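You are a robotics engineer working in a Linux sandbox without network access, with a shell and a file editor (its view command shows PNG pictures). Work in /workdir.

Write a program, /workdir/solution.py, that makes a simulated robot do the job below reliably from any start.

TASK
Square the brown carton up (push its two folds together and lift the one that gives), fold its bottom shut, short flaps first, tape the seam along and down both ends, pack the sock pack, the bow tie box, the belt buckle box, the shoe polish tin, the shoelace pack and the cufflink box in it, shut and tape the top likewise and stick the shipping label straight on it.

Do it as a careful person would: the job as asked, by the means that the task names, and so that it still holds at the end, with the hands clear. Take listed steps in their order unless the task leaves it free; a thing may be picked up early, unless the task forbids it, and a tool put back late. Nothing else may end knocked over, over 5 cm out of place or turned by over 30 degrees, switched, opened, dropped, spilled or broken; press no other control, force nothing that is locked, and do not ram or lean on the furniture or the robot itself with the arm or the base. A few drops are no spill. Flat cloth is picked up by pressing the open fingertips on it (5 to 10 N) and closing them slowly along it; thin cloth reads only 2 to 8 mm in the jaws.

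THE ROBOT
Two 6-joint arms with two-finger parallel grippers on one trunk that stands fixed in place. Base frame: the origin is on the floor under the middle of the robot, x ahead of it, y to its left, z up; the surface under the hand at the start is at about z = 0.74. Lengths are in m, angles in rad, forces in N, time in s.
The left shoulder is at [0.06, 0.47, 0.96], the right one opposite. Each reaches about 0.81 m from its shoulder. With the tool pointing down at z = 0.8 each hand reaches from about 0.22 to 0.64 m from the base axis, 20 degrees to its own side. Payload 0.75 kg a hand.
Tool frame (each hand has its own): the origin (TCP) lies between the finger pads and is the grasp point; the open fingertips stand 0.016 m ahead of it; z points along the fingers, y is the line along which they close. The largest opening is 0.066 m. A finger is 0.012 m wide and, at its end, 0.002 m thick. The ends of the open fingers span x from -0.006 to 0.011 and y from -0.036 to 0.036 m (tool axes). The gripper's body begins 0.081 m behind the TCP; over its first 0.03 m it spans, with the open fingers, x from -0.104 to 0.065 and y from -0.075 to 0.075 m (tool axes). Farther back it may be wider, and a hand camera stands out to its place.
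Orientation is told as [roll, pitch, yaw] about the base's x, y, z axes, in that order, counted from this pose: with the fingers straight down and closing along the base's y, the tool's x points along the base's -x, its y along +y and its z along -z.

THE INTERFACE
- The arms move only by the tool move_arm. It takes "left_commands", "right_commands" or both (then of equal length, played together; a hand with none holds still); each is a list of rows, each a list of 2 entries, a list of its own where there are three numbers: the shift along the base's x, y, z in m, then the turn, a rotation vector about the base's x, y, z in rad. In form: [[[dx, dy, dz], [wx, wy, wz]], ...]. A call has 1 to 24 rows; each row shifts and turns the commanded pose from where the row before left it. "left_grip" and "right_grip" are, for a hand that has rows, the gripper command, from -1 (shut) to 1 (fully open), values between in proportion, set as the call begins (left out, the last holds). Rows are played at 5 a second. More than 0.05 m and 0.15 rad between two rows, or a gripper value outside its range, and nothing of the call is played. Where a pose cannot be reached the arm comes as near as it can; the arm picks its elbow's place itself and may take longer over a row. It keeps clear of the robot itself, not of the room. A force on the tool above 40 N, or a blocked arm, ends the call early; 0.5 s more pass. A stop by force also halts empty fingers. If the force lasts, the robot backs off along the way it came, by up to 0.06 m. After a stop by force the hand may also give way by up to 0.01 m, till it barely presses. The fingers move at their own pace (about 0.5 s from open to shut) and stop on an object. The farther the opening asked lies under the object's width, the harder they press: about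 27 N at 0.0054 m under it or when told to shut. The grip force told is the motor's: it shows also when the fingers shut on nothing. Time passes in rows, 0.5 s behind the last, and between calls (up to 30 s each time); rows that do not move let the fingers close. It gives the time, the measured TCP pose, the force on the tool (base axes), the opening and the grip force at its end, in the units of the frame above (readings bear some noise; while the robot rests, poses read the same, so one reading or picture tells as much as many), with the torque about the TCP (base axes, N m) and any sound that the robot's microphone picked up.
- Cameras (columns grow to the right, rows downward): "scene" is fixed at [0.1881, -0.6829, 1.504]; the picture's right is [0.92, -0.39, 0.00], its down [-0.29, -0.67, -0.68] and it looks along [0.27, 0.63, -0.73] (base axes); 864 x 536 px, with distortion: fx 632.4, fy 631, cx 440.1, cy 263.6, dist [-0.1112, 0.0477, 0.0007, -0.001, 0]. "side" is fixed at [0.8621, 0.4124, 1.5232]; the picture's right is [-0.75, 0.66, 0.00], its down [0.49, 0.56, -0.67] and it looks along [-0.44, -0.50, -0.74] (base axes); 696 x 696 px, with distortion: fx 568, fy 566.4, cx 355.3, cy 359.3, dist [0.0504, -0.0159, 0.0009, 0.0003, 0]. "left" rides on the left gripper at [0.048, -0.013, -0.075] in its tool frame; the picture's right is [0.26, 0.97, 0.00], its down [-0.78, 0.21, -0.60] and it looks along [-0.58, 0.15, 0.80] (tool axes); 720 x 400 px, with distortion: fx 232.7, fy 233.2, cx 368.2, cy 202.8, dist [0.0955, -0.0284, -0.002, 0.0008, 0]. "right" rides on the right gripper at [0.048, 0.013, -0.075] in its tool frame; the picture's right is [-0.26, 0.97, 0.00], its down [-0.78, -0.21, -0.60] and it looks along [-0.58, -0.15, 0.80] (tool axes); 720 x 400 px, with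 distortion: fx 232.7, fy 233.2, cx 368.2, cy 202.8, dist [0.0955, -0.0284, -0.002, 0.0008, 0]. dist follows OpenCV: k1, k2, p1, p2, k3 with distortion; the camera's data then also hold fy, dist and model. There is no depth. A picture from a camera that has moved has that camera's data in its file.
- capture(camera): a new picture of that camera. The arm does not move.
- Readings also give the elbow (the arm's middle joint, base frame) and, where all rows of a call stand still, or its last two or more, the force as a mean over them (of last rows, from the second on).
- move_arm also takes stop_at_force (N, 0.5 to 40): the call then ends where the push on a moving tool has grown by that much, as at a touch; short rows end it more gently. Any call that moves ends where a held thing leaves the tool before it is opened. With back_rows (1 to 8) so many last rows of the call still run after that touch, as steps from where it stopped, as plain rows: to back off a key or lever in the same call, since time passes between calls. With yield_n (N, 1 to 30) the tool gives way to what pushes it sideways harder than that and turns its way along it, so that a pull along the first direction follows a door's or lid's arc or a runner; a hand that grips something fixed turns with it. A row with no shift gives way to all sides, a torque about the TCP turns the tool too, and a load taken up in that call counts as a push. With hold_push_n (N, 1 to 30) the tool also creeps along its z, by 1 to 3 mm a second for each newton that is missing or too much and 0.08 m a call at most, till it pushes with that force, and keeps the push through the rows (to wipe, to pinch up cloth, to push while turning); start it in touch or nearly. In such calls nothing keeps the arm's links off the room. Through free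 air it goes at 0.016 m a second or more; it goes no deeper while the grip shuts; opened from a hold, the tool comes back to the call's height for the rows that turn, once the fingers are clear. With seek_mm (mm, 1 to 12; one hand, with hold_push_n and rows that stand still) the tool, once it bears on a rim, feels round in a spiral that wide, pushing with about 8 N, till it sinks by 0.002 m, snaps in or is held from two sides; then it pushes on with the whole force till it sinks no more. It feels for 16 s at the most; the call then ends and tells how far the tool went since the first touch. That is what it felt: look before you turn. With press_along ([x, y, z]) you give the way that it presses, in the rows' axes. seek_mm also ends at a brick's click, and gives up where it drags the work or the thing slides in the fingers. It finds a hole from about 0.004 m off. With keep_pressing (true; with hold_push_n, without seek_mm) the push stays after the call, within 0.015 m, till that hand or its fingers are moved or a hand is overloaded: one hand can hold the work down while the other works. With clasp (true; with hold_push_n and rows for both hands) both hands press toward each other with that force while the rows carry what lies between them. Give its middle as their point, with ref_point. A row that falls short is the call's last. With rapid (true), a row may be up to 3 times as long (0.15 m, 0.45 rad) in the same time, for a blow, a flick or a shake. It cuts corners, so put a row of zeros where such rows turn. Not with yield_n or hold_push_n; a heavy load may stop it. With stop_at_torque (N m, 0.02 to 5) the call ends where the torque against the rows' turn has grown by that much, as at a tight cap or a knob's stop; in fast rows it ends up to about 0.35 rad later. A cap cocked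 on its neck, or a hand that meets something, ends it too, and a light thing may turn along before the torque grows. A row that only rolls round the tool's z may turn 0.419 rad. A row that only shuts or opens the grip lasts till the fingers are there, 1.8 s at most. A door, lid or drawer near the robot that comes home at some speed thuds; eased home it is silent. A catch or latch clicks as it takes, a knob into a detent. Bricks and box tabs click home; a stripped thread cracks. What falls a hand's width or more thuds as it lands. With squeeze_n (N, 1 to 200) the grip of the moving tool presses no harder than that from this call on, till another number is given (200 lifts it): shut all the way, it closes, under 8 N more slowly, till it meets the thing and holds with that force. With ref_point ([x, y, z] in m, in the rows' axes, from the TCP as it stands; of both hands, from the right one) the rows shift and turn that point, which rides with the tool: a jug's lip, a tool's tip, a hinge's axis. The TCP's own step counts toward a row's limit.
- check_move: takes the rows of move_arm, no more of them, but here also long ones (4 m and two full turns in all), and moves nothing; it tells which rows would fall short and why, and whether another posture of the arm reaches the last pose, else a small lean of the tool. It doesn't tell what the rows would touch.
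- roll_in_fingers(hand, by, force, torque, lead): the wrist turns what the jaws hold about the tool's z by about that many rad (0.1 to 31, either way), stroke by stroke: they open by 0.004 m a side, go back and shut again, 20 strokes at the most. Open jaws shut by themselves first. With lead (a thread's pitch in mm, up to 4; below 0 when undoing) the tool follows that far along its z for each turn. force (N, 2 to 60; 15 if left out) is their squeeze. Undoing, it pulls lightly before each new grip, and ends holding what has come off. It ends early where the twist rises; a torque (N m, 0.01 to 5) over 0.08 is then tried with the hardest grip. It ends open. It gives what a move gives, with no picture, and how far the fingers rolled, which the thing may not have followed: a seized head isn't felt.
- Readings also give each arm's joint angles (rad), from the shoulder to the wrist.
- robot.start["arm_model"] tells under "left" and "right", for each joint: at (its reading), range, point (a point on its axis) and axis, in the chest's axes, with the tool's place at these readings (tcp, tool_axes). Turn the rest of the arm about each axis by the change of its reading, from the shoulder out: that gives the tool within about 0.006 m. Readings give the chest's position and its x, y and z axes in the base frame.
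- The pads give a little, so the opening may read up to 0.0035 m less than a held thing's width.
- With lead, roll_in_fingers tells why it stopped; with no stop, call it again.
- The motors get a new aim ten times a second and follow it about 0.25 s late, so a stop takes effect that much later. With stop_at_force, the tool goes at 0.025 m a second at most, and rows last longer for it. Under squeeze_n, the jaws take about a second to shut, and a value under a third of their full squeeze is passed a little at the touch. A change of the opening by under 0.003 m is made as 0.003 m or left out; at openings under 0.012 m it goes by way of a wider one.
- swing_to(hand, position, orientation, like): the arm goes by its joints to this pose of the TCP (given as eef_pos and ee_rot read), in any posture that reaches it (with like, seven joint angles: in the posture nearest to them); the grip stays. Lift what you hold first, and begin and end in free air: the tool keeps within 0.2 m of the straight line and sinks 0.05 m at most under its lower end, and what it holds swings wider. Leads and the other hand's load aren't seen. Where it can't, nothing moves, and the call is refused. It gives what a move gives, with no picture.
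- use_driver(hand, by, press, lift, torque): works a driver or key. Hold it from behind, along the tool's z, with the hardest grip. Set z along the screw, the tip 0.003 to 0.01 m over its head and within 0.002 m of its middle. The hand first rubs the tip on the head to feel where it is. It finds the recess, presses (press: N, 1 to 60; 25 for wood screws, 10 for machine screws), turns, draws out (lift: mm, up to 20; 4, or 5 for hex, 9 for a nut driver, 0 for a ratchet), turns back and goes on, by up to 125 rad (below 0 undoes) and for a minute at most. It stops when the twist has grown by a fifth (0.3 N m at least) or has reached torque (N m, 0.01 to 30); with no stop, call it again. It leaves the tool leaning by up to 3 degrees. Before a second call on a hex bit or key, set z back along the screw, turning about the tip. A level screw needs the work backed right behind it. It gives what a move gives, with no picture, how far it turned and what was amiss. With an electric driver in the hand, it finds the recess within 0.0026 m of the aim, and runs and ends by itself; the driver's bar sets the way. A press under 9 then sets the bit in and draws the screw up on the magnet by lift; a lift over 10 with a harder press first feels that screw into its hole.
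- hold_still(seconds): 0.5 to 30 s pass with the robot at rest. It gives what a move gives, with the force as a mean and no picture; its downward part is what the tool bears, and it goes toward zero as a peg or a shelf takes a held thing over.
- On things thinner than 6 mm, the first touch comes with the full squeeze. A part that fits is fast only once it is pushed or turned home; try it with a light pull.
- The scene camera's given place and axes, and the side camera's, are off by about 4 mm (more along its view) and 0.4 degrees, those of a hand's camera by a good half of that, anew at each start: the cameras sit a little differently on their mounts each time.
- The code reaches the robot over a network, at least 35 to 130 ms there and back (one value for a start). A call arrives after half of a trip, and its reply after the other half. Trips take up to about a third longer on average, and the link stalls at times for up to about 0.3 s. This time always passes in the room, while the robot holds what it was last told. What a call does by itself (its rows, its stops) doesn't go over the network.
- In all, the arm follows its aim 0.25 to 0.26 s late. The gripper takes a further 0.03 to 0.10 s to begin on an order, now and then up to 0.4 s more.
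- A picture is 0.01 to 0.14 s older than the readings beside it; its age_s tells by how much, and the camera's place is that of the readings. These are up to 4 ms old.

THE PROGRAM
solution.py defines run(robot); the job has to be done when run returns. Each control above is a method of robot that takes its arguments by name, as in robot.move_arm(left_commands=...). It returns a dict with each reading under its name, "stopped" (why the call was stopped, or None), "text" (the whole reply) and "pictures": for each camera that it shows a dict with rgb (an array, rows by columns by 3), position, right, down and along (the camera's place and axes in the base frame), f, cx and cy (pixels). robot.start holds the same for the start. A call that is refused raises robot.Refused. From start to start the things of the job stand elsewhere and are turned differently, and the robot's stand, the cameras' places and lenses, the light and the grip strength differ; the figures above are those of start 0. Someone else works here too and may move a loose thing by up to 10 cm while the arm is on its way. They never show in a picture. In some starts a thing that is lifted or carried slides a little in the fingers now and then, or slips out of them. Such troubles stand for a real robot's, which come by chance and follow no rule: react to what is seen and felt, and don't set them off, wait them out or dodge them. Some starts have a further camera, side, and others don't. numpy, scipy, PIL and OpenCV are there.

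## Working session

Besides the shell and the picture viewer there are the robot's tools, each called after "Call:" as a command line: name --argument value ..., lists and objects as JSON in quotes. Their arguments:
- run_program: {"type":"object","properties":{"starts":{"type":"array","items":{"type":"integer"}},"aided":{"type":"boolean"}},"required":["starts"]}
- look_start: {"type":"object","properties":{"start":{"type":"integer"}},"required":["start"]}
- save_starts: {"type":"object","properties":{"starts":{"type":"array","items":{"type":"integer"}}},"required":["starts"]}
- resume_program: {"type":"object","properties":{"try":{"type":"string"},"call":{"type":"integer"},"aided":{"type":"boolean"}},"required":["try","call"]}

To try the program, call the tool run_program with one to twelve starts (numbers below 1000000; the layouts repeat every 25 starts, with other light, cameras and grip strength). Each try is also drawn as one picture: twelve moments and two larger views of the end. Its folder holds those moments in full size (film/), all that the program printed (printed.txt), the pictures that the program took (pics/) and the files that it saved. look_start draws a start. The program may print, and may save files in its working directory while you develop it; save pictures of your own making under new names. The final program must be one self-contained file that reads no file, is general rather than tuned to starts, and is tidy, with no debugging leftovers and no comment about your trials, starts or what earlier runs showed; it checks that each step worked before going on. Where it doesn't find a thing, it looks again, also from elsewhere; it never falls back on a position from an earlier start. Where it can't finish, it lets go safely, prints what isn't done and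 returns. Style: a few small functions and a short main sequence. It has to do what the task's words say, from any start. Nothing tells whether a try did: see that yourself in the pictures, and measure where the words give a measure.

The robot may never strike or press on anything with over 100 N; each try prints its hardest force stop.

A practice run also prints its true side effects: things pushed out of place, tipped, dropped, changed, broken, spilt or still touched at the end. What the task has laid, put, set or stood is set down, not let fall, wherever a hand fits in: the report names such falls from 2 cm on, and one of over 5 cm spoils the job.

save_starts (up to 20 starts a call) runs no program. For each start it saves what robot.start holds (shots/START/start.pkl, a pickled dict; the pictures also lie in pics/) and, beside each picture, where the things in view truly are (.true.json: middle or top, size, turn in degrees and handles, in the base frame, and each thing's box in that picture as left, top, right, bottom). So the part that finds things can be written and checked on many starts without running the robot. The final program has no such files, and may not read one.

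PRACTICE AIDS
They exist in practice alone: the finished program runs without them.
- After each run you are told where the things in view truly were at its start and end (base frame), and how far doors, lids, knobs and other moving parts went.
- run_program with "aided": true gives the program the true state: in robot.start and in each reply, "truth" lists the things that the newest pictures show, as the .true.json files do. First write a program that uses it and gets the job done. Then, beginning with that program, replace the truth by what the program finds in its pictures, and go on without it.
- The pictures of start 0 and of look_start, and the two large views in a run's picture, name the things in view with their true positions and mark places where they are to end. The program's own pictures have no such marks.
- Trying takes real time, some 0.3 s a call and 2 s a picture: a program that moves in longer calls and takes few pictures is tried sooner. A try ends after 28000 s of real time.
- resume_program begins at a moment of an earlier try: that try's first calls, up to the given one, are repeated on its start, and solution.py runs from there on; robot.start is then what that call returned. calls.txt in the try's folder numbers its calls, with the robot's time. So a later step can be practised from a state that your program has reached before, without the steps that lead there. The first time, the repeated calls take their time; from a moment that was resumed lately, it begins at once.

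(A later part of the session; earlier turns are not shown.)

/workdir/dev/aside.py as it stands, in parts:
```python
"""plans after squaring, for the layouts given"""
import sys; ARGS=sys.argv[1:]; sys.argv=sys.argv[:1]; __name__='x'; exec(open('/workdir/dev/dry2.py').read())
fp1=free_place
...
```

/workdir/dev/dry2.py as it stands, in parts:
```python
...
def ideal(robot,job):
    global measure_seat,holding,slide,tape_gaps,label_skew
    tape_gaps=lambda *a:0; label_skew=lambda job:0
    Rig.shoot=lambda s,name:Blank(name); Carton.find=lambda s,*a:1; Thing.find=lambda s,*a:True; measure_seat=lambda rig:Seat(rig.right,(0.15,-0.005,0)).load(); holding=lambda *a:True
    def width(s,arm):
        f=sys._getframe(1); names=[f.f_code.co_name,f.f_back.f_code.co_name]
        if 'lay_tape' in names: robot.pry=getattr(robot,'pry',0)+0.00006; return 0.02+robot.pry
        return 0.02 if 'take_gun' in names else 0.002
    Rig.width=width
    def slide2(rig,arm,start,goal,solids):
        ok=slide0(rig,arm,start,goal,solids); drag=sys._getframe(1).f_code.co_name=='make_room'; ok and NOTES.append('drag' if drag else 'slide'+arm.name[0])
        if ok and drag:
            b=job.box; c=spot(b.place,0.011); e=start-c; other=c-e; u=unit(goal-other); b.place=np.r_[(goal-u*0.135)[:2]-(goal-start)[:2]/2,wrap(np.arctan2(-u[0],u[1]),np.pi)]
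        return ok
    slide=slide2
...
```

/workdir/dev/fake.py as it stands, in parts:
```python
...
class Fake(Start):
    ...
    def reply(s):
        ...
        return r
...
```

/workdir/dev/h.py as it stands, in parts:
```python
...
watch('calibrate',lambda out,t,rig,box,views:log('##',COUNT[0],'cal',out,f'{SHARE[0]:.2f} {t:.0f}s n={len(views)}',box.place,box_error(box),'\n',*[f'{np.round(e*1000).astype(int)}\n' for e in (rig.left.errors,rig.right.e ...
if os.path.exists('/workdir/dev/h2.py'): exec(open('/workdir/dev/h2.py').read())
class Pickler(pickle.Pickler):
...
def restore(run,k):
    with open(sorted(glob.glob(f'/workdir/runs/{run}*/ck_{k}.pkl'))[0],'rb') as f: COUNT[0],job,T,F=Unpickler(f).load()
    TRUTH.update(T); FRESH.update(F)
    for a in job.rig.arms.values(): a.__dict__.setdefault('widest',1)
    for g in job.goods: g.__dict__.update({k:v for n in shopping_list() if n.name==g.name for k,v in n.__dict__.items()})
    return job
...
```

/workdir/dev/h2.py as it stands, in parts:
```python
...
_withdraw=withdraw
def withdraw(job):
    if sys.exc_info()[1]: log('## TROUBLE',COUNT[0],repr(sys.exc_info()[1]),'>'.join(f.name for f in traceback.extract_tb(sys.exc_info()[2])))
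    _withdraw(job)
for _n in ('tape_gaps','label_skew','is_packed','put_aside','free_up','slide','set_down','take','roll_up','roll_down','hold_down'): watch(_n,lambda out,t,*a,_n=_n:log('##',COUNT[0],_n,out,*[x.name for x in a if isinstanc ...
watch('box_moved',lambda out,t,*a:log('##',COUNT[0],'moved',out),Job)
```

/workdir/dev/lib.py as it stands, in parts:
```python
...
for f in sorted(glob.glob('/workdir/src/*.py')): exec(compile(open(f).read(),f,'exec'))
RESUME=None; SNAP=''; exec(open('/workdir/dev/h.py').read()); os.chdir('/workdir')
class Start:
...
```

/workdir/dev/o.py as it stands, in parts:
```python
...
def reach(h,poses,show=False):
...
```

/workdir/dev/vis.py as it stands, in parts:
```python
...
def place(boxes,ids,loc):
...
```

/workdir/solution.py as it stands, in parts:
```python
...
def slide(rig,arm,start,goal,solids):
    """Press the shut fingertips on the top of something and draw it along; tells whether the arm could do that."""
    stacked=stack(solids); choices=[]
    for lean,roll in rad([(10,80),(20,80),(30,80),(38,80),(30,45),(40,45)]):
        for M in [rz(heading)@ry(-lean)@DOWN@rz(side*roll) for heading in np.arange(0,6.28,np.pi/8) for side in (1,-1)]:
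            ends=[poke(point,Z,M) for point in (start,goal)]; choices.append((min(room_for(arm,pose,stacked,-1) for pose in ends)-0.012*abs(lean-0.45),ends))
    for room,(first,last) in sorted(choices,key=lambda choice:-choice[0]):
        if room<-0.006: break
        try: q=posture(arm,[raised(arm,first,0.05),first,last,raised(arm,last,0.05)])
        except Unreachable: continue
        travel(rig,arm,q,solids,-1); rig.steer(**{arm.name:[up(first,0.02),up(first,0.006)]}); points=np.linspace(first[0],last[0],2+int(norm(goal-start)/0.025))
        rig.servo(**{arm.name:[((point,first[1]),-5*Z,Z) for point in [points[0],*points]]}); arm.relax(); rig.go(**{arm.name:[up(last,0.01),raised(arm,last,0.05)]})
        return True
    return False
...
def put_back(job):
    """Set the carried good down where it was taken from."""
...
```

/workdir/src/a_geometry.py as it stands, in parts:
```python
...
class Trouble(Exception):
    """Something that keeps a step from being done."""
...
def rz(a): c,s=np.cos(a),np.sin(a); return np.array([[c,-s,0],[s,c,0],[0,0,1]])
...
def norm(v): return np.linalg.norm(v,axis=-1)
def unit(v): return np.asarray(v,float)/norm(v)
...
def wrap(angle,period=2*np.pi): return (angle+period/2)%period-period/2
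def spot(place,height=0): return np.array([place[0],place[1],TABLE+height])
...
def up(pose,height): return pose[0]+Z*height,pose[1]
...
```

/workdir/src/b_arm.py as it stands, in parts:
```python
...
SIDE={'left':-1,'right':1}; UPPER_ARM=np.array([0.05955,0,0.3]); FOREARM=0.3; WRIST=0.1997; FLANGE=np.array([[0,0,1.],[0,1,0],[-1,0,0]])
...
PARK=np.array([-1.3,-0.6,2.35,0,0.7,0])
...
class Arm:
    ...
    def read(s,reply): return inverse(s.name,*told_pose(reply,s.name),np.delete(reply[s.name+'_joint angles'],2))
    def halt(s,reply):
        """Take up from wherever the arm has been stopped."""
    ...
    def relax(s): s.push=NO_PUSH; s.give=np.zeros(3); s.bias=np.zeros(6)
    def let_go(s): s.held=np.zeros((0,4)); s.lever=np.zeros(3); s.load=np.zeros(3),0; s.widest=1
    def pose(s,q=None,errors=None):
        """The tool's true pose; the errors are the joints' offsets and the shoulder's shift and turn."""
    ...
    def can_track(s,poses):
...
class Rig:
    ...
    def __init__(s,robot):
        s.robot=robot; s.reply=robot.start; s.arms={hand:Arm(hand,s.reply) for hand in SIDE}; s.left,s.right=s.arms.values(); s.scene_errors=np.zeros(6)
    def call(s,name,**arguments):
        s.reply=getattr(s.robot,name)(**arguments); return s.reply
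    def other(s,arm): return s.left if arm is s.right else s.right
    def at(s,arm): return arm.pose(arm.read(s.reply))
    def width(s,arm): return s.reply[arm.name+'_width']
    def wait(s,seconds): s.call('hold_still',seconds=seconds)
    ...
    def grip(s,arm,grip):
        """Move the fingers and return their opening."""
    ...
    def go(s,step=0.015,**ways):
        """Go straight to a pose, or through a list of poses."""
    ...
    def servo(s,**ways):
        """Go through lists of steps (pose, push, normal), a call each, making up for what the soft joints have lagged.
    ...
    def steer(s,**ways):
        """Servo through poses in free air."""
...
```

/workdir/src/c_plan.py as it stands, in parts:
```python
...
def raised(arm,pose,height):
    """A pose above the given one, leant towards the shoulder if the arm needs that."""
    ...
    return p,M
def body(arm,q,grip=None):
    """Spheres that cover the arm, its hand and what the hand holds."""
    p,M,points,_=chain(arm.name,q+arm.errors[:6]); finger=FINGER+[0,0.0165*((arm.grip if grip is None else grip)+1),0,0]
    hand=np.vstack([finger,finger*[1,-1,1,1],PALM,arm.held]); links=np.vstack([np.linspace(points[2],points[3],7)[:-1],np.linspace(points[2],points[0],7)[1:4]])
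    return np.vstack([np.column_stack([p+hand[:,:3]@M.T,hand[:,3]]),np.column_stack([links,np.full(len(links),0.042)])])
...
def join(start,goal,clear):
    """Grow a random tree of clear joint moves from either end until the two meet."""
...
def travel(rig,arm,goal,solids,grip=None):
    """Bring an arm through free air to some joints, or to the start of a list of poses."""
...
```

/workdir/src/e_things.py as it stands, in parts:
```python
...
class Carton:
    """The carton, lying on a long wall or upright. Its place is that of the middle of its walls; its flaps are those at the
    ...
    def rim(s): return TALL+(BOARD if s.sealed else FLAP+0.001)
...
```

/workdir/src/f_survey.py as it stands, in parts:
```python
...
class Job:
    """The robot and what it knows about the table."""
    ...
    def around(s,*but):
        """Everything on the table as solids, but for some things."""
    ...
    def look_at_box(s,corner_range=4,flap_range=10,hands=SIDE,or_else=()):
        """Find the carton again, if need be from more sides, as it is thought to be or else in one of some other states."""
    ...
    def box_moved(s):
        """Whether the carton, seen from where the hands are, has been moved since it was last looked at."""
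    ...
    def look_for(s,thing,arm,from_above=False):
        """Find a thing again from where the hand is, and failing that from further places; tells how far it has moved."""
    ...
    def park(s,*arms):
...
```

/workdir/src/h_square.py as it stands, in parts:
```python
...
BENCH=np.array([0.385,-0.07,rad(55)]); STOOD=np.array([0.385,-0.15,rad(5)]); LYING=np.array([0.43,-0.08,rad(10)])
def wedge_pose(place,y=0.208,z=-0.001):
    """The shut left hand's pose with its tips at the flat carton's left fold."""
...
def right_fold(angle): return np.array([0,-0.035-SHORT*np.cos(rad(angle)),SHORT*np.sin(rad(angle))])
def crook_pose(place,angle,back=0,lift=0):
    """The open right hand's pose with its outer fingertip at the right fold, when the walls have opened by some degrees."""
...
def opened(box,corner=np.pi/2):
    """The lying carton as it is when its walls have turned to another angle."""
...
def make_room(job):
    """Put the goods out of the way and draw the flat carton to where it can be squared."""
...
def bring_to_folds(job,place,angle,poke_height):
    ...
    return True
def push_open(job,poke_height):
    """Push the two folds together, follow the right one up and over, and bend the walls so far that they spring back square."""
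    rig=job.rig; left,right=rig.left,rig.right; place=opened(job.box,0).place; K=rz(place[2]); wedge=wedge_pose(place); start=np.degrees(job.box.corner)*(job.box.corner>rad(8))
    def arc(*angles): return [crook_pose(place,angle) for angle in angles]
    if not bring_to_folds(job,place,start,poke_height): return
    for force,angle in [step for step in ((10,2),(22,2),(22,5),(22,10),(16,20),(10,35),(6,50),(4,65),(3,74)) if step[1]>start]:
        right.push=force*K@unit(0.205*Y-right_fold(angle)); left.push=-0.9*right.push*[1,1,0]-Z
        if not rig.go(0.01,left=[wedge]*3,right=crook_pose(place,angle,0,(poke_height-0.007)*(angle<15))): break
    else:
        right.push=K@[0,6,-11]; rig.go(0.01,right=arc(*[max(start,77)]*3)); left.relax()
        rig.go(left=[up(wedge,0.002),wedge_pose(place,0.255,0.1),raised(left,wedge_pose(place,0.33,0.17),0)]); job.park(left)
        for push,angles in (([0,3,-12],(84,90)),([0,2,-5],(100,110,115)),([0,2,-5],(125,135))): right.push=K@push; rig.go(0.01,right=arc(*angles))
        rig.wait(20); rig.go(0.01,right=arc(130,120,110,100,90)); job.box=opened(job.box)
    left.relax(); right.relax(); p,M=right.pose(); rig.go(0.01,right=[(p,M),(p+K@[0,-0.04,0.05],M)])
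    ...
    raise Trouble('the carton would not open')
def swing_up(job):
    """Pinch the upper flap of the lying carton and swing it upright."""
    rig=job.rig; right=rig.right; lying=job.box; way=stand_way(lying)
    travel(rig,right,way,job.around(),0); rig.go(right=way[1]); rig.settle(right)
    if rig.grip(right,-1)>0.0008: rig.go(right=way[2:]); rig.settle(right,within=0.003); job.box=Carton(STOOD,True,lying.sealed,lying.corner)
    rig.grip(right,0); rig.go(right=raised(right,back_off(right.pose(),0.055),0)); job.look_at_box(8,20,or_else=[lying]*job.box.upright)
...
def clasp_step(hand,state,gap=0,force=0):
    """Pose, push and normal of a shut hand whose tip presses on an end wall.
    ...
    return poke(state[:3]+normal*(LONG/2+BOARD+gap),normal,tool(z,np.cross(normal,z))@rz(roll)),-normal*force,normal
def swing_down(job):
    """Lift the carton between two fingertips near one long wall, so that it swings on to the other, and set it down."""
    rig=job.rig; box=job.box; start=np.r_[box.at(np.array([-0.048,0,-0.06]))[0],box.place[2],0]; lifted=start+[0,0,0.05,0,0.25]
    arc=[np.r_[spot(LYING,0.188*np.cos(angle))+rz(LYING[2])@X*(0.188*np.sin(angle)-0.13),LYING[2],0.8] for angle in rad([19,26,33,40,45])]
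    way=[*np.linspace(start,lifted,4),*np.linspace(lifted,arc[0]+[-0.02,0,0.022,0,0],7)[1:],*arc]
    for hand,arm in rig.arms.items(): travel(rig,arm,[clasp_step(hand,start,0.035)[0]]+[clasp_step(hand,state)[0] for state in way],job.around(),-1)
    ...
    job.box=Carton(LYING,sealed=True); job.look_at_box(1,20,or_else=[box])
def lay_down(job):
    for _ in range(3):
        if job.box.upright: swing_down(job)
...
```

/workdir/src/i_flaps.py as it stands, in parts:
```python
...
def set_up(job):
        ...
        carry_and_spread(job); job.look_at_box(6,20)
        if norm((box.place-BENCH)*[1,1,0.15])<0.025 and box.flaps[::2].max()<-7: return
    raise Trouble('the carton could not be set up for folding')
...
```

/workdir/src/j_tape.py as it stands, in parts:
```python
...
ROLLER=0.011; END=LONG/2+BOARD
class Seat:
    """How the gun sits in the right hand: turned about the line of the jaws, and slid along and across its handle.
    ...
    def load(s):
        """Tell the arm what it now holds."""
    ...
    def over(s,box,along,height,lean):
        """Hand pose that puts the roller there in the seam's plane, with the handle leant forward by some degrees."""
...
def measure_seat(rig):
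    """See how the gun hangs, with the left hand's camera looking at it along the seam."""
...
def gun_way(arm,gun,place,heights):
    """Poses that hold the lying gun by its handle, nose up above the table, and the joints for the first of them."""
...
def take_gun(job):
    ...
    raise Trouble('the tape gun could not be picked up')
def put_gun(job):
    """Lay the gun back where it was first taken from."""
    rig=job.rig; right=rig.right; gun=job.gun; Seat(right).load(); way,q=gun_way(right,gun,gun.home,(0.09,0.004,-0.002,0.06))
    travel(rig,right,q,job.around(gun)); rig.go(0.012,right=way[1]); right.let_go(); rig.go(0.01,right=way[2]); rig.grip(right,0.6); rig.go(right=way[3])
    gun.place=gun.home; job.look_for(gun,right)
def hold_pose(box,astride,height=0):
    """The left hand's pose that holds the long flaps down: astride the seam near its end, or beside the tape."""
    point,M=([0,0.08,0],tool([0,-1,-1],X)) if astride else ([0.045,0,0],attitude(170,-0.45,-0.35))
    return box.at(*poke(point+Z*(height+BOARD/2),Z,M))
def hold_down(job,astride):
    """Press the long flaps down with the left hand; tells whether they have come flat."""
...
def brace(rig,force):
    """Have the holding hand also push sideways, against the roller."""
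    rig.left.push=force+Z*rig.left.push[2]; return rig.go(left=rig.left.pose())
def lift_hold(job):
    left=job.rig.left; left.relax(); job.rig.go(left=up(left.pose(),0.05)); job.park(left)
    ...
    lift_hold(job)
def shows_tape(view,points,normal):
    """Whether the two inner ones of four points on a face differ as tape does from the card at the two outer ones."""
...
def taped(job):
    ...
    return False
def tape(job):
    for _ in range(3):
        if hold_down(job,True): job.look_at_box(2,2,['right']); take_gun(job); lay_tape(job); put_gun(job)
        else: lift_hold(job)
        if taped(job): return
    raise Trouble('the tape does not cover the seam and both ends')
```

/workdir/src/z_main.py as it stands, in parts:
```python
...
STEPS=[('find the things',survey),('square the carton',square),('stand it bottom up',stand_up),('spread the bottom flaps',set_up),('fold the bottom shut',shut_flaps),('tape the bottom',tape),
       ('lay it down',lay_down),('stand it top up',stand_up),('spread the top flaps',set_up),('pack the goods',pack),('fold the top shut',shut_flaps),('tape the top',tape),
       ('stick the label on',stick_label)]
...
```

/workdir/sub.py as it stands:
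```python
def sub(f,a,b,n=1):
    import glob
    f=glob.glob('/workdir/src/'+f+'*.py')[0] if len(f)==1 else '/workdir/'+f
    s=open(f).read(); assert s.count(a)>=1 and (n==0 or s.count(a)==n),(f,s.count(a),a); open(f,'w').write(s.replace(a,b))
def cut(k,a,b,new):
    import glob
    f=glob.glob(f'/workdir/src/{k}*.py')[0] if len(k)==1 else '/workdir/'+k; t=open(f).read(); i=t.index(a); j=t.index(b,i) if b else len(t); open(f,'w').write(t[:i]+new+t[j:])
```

```bash
cd /workdir && cat > /tmp/e.py <<'E'
exec(open('/workdir/sub.py').read())
# sounds, resets
sub('b',"s.scene_errors=np.zeros(6)\n","s.scene_errors=np.zeros(6); s.heard=''\n")
sub('b',"        s.reply=getattr(s.robot,name)(**arguments); return s.reply\n",
"""        s.reply=getattr(s.robot,name)(**arguments); s.heard+=s.reply['text'].partition('heard:')[2].partition('\\n')[0]
        if 'left the tool' in s.reply['text']: s.left.halt(s.reply); s.right.halt(s.reply)
        return s.reply
""")
# dragging
sub('g',"        rig.servo(**{arm.name:[((point,first[1]),-5*Z,Z) for point in [points[0],*points]]}); arm.relax(); rig.go(**{arm.name:[up(last,0.01),raised(arm,last,0.05)]})\n",
"""        rig.servo(**{arm.name:[((point,first[1]),2*(k>1)*unit(goal-start)-5*Z,Z) for k,point in enumerate([points[0],*points,points[-1]])]})
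        arm.relax(); rig.go(**{arm.name:[up(last,0.01),raised(arm,last,0.05)]})
""")
# squaring
cut('h',"def push_open","def swing_up",'''def lift_fold(rig,place,steps,lift=0):
    """Follow the right fold through some angles, pushing it at the left one; returns how far apart the fingertips have come."""
    left,right=rig.left,rig.right
    for force,angle in steps:
        right.push=force*rz(place[2])@unit(0.205*Y-right_fold(angle)); left.push=-0.9*right.push*[1,1,0]-4*Z
        if not rig.go(0.01,left=[wedge_pose(place)]*3,right=crook_pose(place,angle,0,lift)): return np.inf
    (p,M),(p_right,M_right)=rig.at(left),rig.at(right); return norm(p+M@TIP-p_right-M_right@[0.002,-0.033,0.016])
def gives(rig,place,poke_height):
    """Push the two folds together ever harder and lift the right one; tells whether the walls part, or else lowers it again."""
    flat=lift_fold(rig,place,[(8,1)],poke_height-0.005)
    if flat<np.inf and lift_fold(rig,place,[(10,5),(14,9),(17,13),(20,17),(17,22)],poke_height-0.004)<flat-0.004: return True
    lift_fold(rig,place,[(8,12),(4,3)],poke_height-0.005); return False
def push_open(job,poke_height):
    """Open the walls, follow the right fold up and over, and bend the walls so far that they spring back square."""
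    rig=job.rig; left,right=rig.left,rig.right; place=opened(job.box,0).place; K=rz(place[2]); start=np.degrees(job.box.corner)*(job.box.corner>rad(15))
    def arc(*angles): return [crook_pose(place,angle) for angle in angles]
    if not bring_to_folds(job,place,start,poke_height): return
    if (start or gives(rig,place,poke_height)) and lift_fold(rig,place,[step for step in ((10,35),(6,50),(4,65),(3,74)) if step[1]>start])<np.inf:
        right.push=K@[0,6,-11]; rig.go(0.01,right=arc(*[max(start,77)]*3)); left.relax()
        rig.go(left=[up(wedge_pose(place),0.002),wedge_pose(place,0.255,0.1),raised(left,wedge_pose(place,0.33,0.17),0)]); job.park(left)
        for push,angles in (([0,3,-12],(84,90)),([0,2,-5],(100,110,115)),([0,2,-5],(125,135))): right.push=K@push; rig.go(0.01,right=arc(*angles))
        rig.wait(20); rig.go(0.01,right=arc(130,120,110,100,90)); job.box=opened(job.box)
    left.relax(); right.relax(); p,M=right.pose(); rig.go(0.01,right=[(p,M),(p+K@[0,-0.04,0.05],M)]); lift_off(rig,left)
def square(job):
    for poke_height in (0.008,0.01,0.007,0.012,0.009,0.006):
        if job.box.corner<rad(30): make_room(job)
        push_open(job,poke_height); job.look_at_box(90,1,or_else=[opened(job.box,corner) for corner in (FLAT,0.8)])
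        if job.box.corner>rad(80): return
    raise Trouble('the carton would not open')
''')
sub('c',"def body(arm,q,grip=None):",'''def lift_off(rig,arm):
    """Take a hand that is not parked straight up from whatever it touches."""
    arm.relax(); way=[rig.at(arm),raised(arm,rig.at(arm),0.05)]
    if not np.allclose(arm.q,PARK) and arm.can_track(way): rig.go(**{arm.name:way})
def body(arm,q,grip=None):''')
cut('h',"def swing_down","def lay_down",'''def clasp(job,way):
    """Take the carton through some states between two fingertips on its end walls."""
    rig=job.rig; steps=[(way[0],0,3)]+[(state,0,6) for state in way]
    for hand,arm in rig.arms.items(): travel(rig,arm,[clasp_step(hand,way[0],0.035)[0]]+[clasp_step(hand,state)[0] for state in way],job.around(),-1)
    rig.steer(**{hand:[clasp_step(hand,way[0],gap)[0] for gap in (0.02,0.008,0.004)] for hand in SIDE})
    rig.servo(left=[clasp_step('left',*step)[:2] for step in steps],right=[clasp_step('right',*step) for step in steps])
    rig.left.relax(); rig.right.relax(); rig.go(0.01,**{hand:clasp_step(hand,way[-1],0.035)[0] for hand in SIDE})
def on_bench(box): return norm((box.place-BENCH)*[1,1,0.15])<0.022
def bring_back(job):
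    """Slide the upright carton back to the bench if it has left it."""
    for _ in range(2):
        if on_bench(job.box): return
        clasp(job,[np.r_[spot(place,job.box.rim()-0.05),place[2],0] for place in np.linspace(job.box.place,BENCH,6)]); job.box.place=BENCH.copy(); job.look_at_box()
def swing_down(job):
    """Lift the carton near one long wall, so that it swings on to the other, and set it down."""
    box=job.box; start=np.r_[box.at(np.array([-0.048,0,-0.06]))[0],box.place[2],0]; lifted=start+[0,0,0.05,0,0.25]
    arc=[np.r_[spot(LYING,0.188*np.cos(angle))+rz(LYING[2])@X*(0.188*np.sin(angle)-0.13),LYING[2],0.8] for angle in rad([19,26,33,40,45])]
    clasp(job,[*np.linspace(start,lifted,4),*np.linspace(lifted,arc[0]+[-0.02,0,0.022,0,0],7)[1:],*arc]); job.box=Carton(LYING,sealed=True); job.look_at_box(1,20,or_else=[box])
''')
sub('i',"if norm((box.place-BENCH)*[1,1,0.15])<0.025 and","if on_bench(box) and")
# taping
cut('j',"def put_gun","def hold_pose",'''def put_gun(job):
    """Lay the gun back where it was first taken from."""
    rig=job.rig; right=rig.right; gun=job.gun
    for _ in range(3):
        if not len(right.held): take_gun(job)
        way,q=gun_way(right,gun,gun.home,(0.09,0.004,-0.002,0.06)); Seat(right).load(); travel(rig,right,q,job.around(gun))
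        rig.go(0.012,right=way[1]); right.let_go(); rig.go(0.01,right=way[2]); rig.grip(right,0.6); rig.go(right=way[3]); gun.place=gun.home; job.look_for(gun,right)
        if norm(gun.place[:2]-gun.home[:2])<0.03 and abs(wrap(gun.place[2]-gun.home[2]))<rad(15): return
    raise Trouble('the tape gun could not be put back')
''')
cut('j',"def lift_hold","def shows_tape",'''def lift_hold(job): lift_off(job.rig,job.rig.left); job.park(job.rig.left)
def feel_wall(rig,at,ahead,reach,width):
    """Reach on towards the far end wall until it has pried the jaws to a width; returns the reach."""
    while rig.width(rig.right)<width and reach<-END+0.045:
        reach+=0.004
        if not rig.servo(right=[(at(reach,-0.06,-8),np.interp(reach+END,[-0.012,0],[0,4])*ahead)]): break
    return reach
def roll_up(rig,at,ahead):
    """Press the roller on the far end wall till the tape is heard to take, and roll up it and on to the first half of the seam.
    A weak grip has to be pried further for that."""
    right=rig.right; shut=rig.width(right); pry=np.interp(rig.reply['right_grip_force'],[17,20,26],[0.0022,0.0015,0.0004]); brace(rig,-2*ahead)
    touch=feel_wall(rig,at,ahead,-END-0.02,shut+0.00025); reach=feel_wall(rig,at,ahead,touch,shut+pry); rig.heard=''
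    for _ in range(4):
        if not rig.servo(right=[(at(reach,height,-8),4*ahead) for height in (-0.05,-0.04,-0.03,-0.02)]): return False
        if 'rip' in rig.heard: break
        reach+=0.008; rig.servo(right=[(at(reach,height,-8),4*ahead) for height in (-0.04,-0.06)])
    else: return False
    steps=[(np.interp(height,[-0.015,0.005],[reach,touch+0.005]),height,np.interp(height,[0,0.012],[4,0])) for height in (-0.011,-0.002,0.008,0.019)]
    if not rig.servo(right=[(at(along,height,-8),force*ahead) for along,height,force in steps]): return False
    right.relax(); rig.steer(right=[at(touch+0.011,0.019,-8)]*2); right.relax()
    return rig.servo(right=[(at(along,ROLLER,np.interp(along,[-0.12,0],[-8,0])),-6*Z,Z) for along in np.r_[touch+0.011,np.linspace(touch+0.011,0.03,9)]])
def roll_down(job,at,ahead):
    """Roll along the rest of the seam while the holding hand changes its place, and down the near end wall, where the
    roller sinks as the jaws are pried."""
    rig=job.rig; right=rig.right; lift_hold(job); shut=rig.width(right)
    if not rig.servo(right=[(at(along,ROLLER,np.interp(along,[0.04,0.115],[0,63])),-5*Z,Z) for along in np.linspace(0.045,END-0.008,6)]): return False
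    hold_down(job,False); right.bias=np.zeros(6)
    if not rig.servo(right=[(at(END+0.002,ROLLER,63),-3*Z),(at(END+0.012,0.008,63),NO_PUSH),(at(END+0.017,-0.004,63),NO_PUSH)]): return False
    right.bias=np.zeros(6); brace(rig,4*ahead)
    for height in (-0.004,-0.006,*np.arange(-0.016,-0.06,-0.01)):
        if not rig.servo(right=[(at(END+ROLLER,height,63),-6*ahead,ahead)]): return False
        if height-14*(rig.width(right)-shut)<-0.06: break
    right.relax(); p,M=at(END+0.04,height,63); rig.go(0.012,right=(p,M)); return True
def lay_tape(job):
    """Roll one strip up the far end wall, along the seam and down the near end wall, and snap it off there."""
    rig=job.rig; right=rig.right; box=job.box; K=rz(box.place[2]); seat=Seat(right)
    def at(*where): return seat.over(box,*where)
    travel(rig,right,[at(-END-0.03,0.03,-8),at(-END-0.03,-0.06,-8),at(-END,ROLLER,-8),at(0,ROLLER,0),at(END,ROLLER,63),at(END+0.03,-0.06,63)],job.around(job.gun))
    if not rig.left.in_step: raise Trouble('the hold on the flaps was lost')
    seat=measure_seat(rig); rig.steer(right=[at(-END-0.03,-0.02,-8),at(-END-0.03,-0.06,-8),at(-END-0.02,-0.06,-8)]); right.widest=rig.width(right)+0.005
    laid=roll_up(rig,at,K@Y) and roll_down(job,at,K@Y); right.widest=1; brace(rig,NO_PUSH)
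    if not laid: lift_off(rig,right)
    p,M=right.pose(); rig.go(right=(p+K@[-0.11,0.01,0.02],M)); lift_hold(job)
''')
cut('j',"def tape(job)",None,'''def tape(job):
    for _ in range(4):
        bring_back(job)
        if hold_down(job,True) and not job.box_moved():
            take_gun(job)
            if not job.rig.left.in_step: lift_off(job.rig,job.rig.left); hold_down(job,True)
            lay_tape(job); put_gun(job)
        else: lift_hold(job)
        if taped(job): return
    raise Trouble('the tape does not cover the seam and both ends')
''')
cut('z',"def withdraw",None,'''def withdraw(job):
    """Lift the hands, put back whatever they hold, and take them away from the table."""
    rig=job.rig
    for arm in rig.arms.values():
        if rig.width(arm)<0.012: arm.let_go(); rig.grip(arm,max(arm.grip,-0.5))
        lift_off(rig,arm)
    if job.carried: put_back(job)
    job.park(rig.left)
    if len(rig.right.held): put_gun(job)
    job.park(rig.right)
def do(job,step):
    """Do a step; if it meets trouble, take the hands away, look afresh and try it again."""
    for _ in range(2):
        try: return step(job)
        except (Trouble,job.rig.robot.Refused):
            withdraw(job)
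            if job.box: job.look_at_box(10,30)
    step(job)
def run(robot):
    job=Job(robot)
    for done,(_,step) in enumerate(STEPS):
        try: do(job,step)
        except Exception as trouble: print(f'Stopped because {trouble}. Not done:',', '.join(name for name,_ in STEPS[done:])); break
    with contextlib.suppress(Trouble,robot.Refused): withdraw(job)
''')
sub('dev/h.py',"    for a in job.rig.arms.values(): a.__dict__.setdefault('widest',1)\n","    job.rig.heard=''\n")
sub('dev/h2.py',"'roll_down','hold_down')","'roll_down','hold_down','gives','lift_fold','feel_wall')")
E
python3 /tmp/e.py; cat dev/fake.py; grep -n "def look" -A22 src/d_vision.py | head -40
```

```text
exec(open('/workdir/dev/lib.py').read())
class Fake(Start):
    """ideal robot; pictures are blank"""
    def __init__(s,k):
        Start.__init__(s,k); s.q={h:np.delete(s.start[h+'_joint angles'],2) for h in SIDE}; s.cmd={h:told_pose(s.start,h) for h in SIDE}; s.w={h:0.066 for h in SIDE}; s.n=0; s.thing={h:0 for h in SIDE}
    def reply(s):
        r={'stopped':None,'text':'','clock':0}; s.n+=1
        for h in SIDE:
            q=s.rig.arms[h].q; p,M=chain(h,q)[:2]; r.update({h+'_eef_pos':p,h+'_ee_rot':Rotation.from_matrix(M@DOWN.T).as_euler('xyz'),h+'_joint angles':np.insert(q,2,0),h+'_width':max(s.w[h],s.thing[h]),h+'_force':[0,0,0]})
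        return r
    def move_arm(s,**kw):
        for h in SIDE:
            if h+'_grip' in kw: s.w[h]=0.033*(kw[h+'_grip']+1)
        return s.reply()
    def swing_to(s,**kw): return s.reply()
    def hold_still(s,**kw): return s.reply()
    def capture(s,camera): r={}; c=dict(s.start['pictures'][camera]); c['rgb']=c['rgb'][:40,:40]; r['pictures']={camera:c}; return r
Rig.shoot=_shoot
134:def look(rig,arm,target,stands,solids):
135-    """Views of a target from some stands (back, aside, above, roll), moved along the line of sight where need be."""
136-    ahead=unit((target-shoulder(arm.name))*[1,1,0]); views=[]
137-    for back,aside,above,roll in stands:
138-        for more in (0,0.04,-0.04,0.08,-0.08,0.12,-0.12,0.16,0.2,0.25,0.3,0.35):
139-            eye=np.minimum(target-ahead*(back+more)+np.cross(Z,ahead)*aside+Z*above,[0.54,1,2])
140-            try:
141-                q=arm.solve(view_pose(arm,target,eye,roll),WRISTS[0])
142-                if q[2]>0.8 and gaps(body(arm,q),stack(ROOM+solids)).min()>0.02: travel(rig,arm,q,solids); views.append(rig.shoot(arm.name)); break
143-            except Unreachable: continue
144-    return views
```

```bash
cd /workdir && cat > /tmp/e.py <<'E'
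exec(open('/workdir/sub.py').read())
sub('dev/fake.py',"r={'stopped':None,'text':'','clock':0}","r={'stopped':None,'text':'heard: rip','clock':0,'right_grip_force':float(os.environ.get('G',20))}")
sub('dev/dry2.py',"        if 'lay_tape' in names: robot.pry=getattr(robot,'pry',0)+0.00006; return 0.02+robot.pry\n",
"""        if names[0]=='lay_tape': robot.pry=0
        if names[0]=='feel_wall': robot.pry+=0.00006 if robot.pry<0.00025 else 0.00017
        if names[0] in ('lay_tape','roll_up','roll_down','feel_wall'): return 0.02+robot.pry
""")
sub('dev/dry2.py',"Seat(rig.right,(0.15,-0.005,0))","Seat(rig.right,(float(os.environ.get('SLIP',0.26)),-0.005,0))")
E
python3 /tmp/e.py; ./dry
```

```text
0 ok {'slidel': 1, 'aside': 4} 771 13s
1 ok {'slidel': 1, 'drag': 2, 'aside': 2} 774 10s
2 ok {'aside': 7, 'slider': 1} 833 15s
3 ok {'drag': 1, 'aside': 3} 757 11s
4 ok {'drag': 2, 'aside': 3} 784 11s
5 ok {'slidel': 1, 'aside': 4} 778 13s
6 ok {'drag': 2, 'aside': 2} 758 10s
7 9 pack the goods: there is no room to grasp the shoelace pack @pack>stow>make_way {'aside': 3} 420 17s
8 ok {'aside': 3} 748 10s
9 1 square the carton: there is no room to put the shoe polish tin aside @square>make_room>clear><genexpr> {'aside': 4} 58 7s
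10 ok {'slidel': 2, 'aside': 3} 763 12s
11 ok {'slidel': 1, 'aside': 2} 743 8s
12 ok {'aside': 3} 747 11s
13 ok {'aside': 3, 'drag': 1} 772 11s
14 ok {'aside': 2, 'drag': 1, 'slidel': 1} 759 11s
15 ok {'aside': 2} 724 9s
16 ok {'aside': 3, 'drag': 1} 762 9s
17 ok {'aside': 3} 745 10s
18 ok {'aside': 2, 'drag': 1} 740 9s
19 ok {'aside': 4, 'drag': 1, 'slidel': 1} 795 11s
20 ok {'aside': 2, 'slidel': 1} 739 10s
21 ok {'aside': 3, 'slidel': 1} 751 10s
22 ok {'aside': 3, 'slidel': 1} 761 9s
23 ok {'aside': 3} 750 9s
24 ok {'aside': 2, 'slidel': 1} 742 8s
```

```bash
cd /workdir && ./mk
```

```text
(no output)
```

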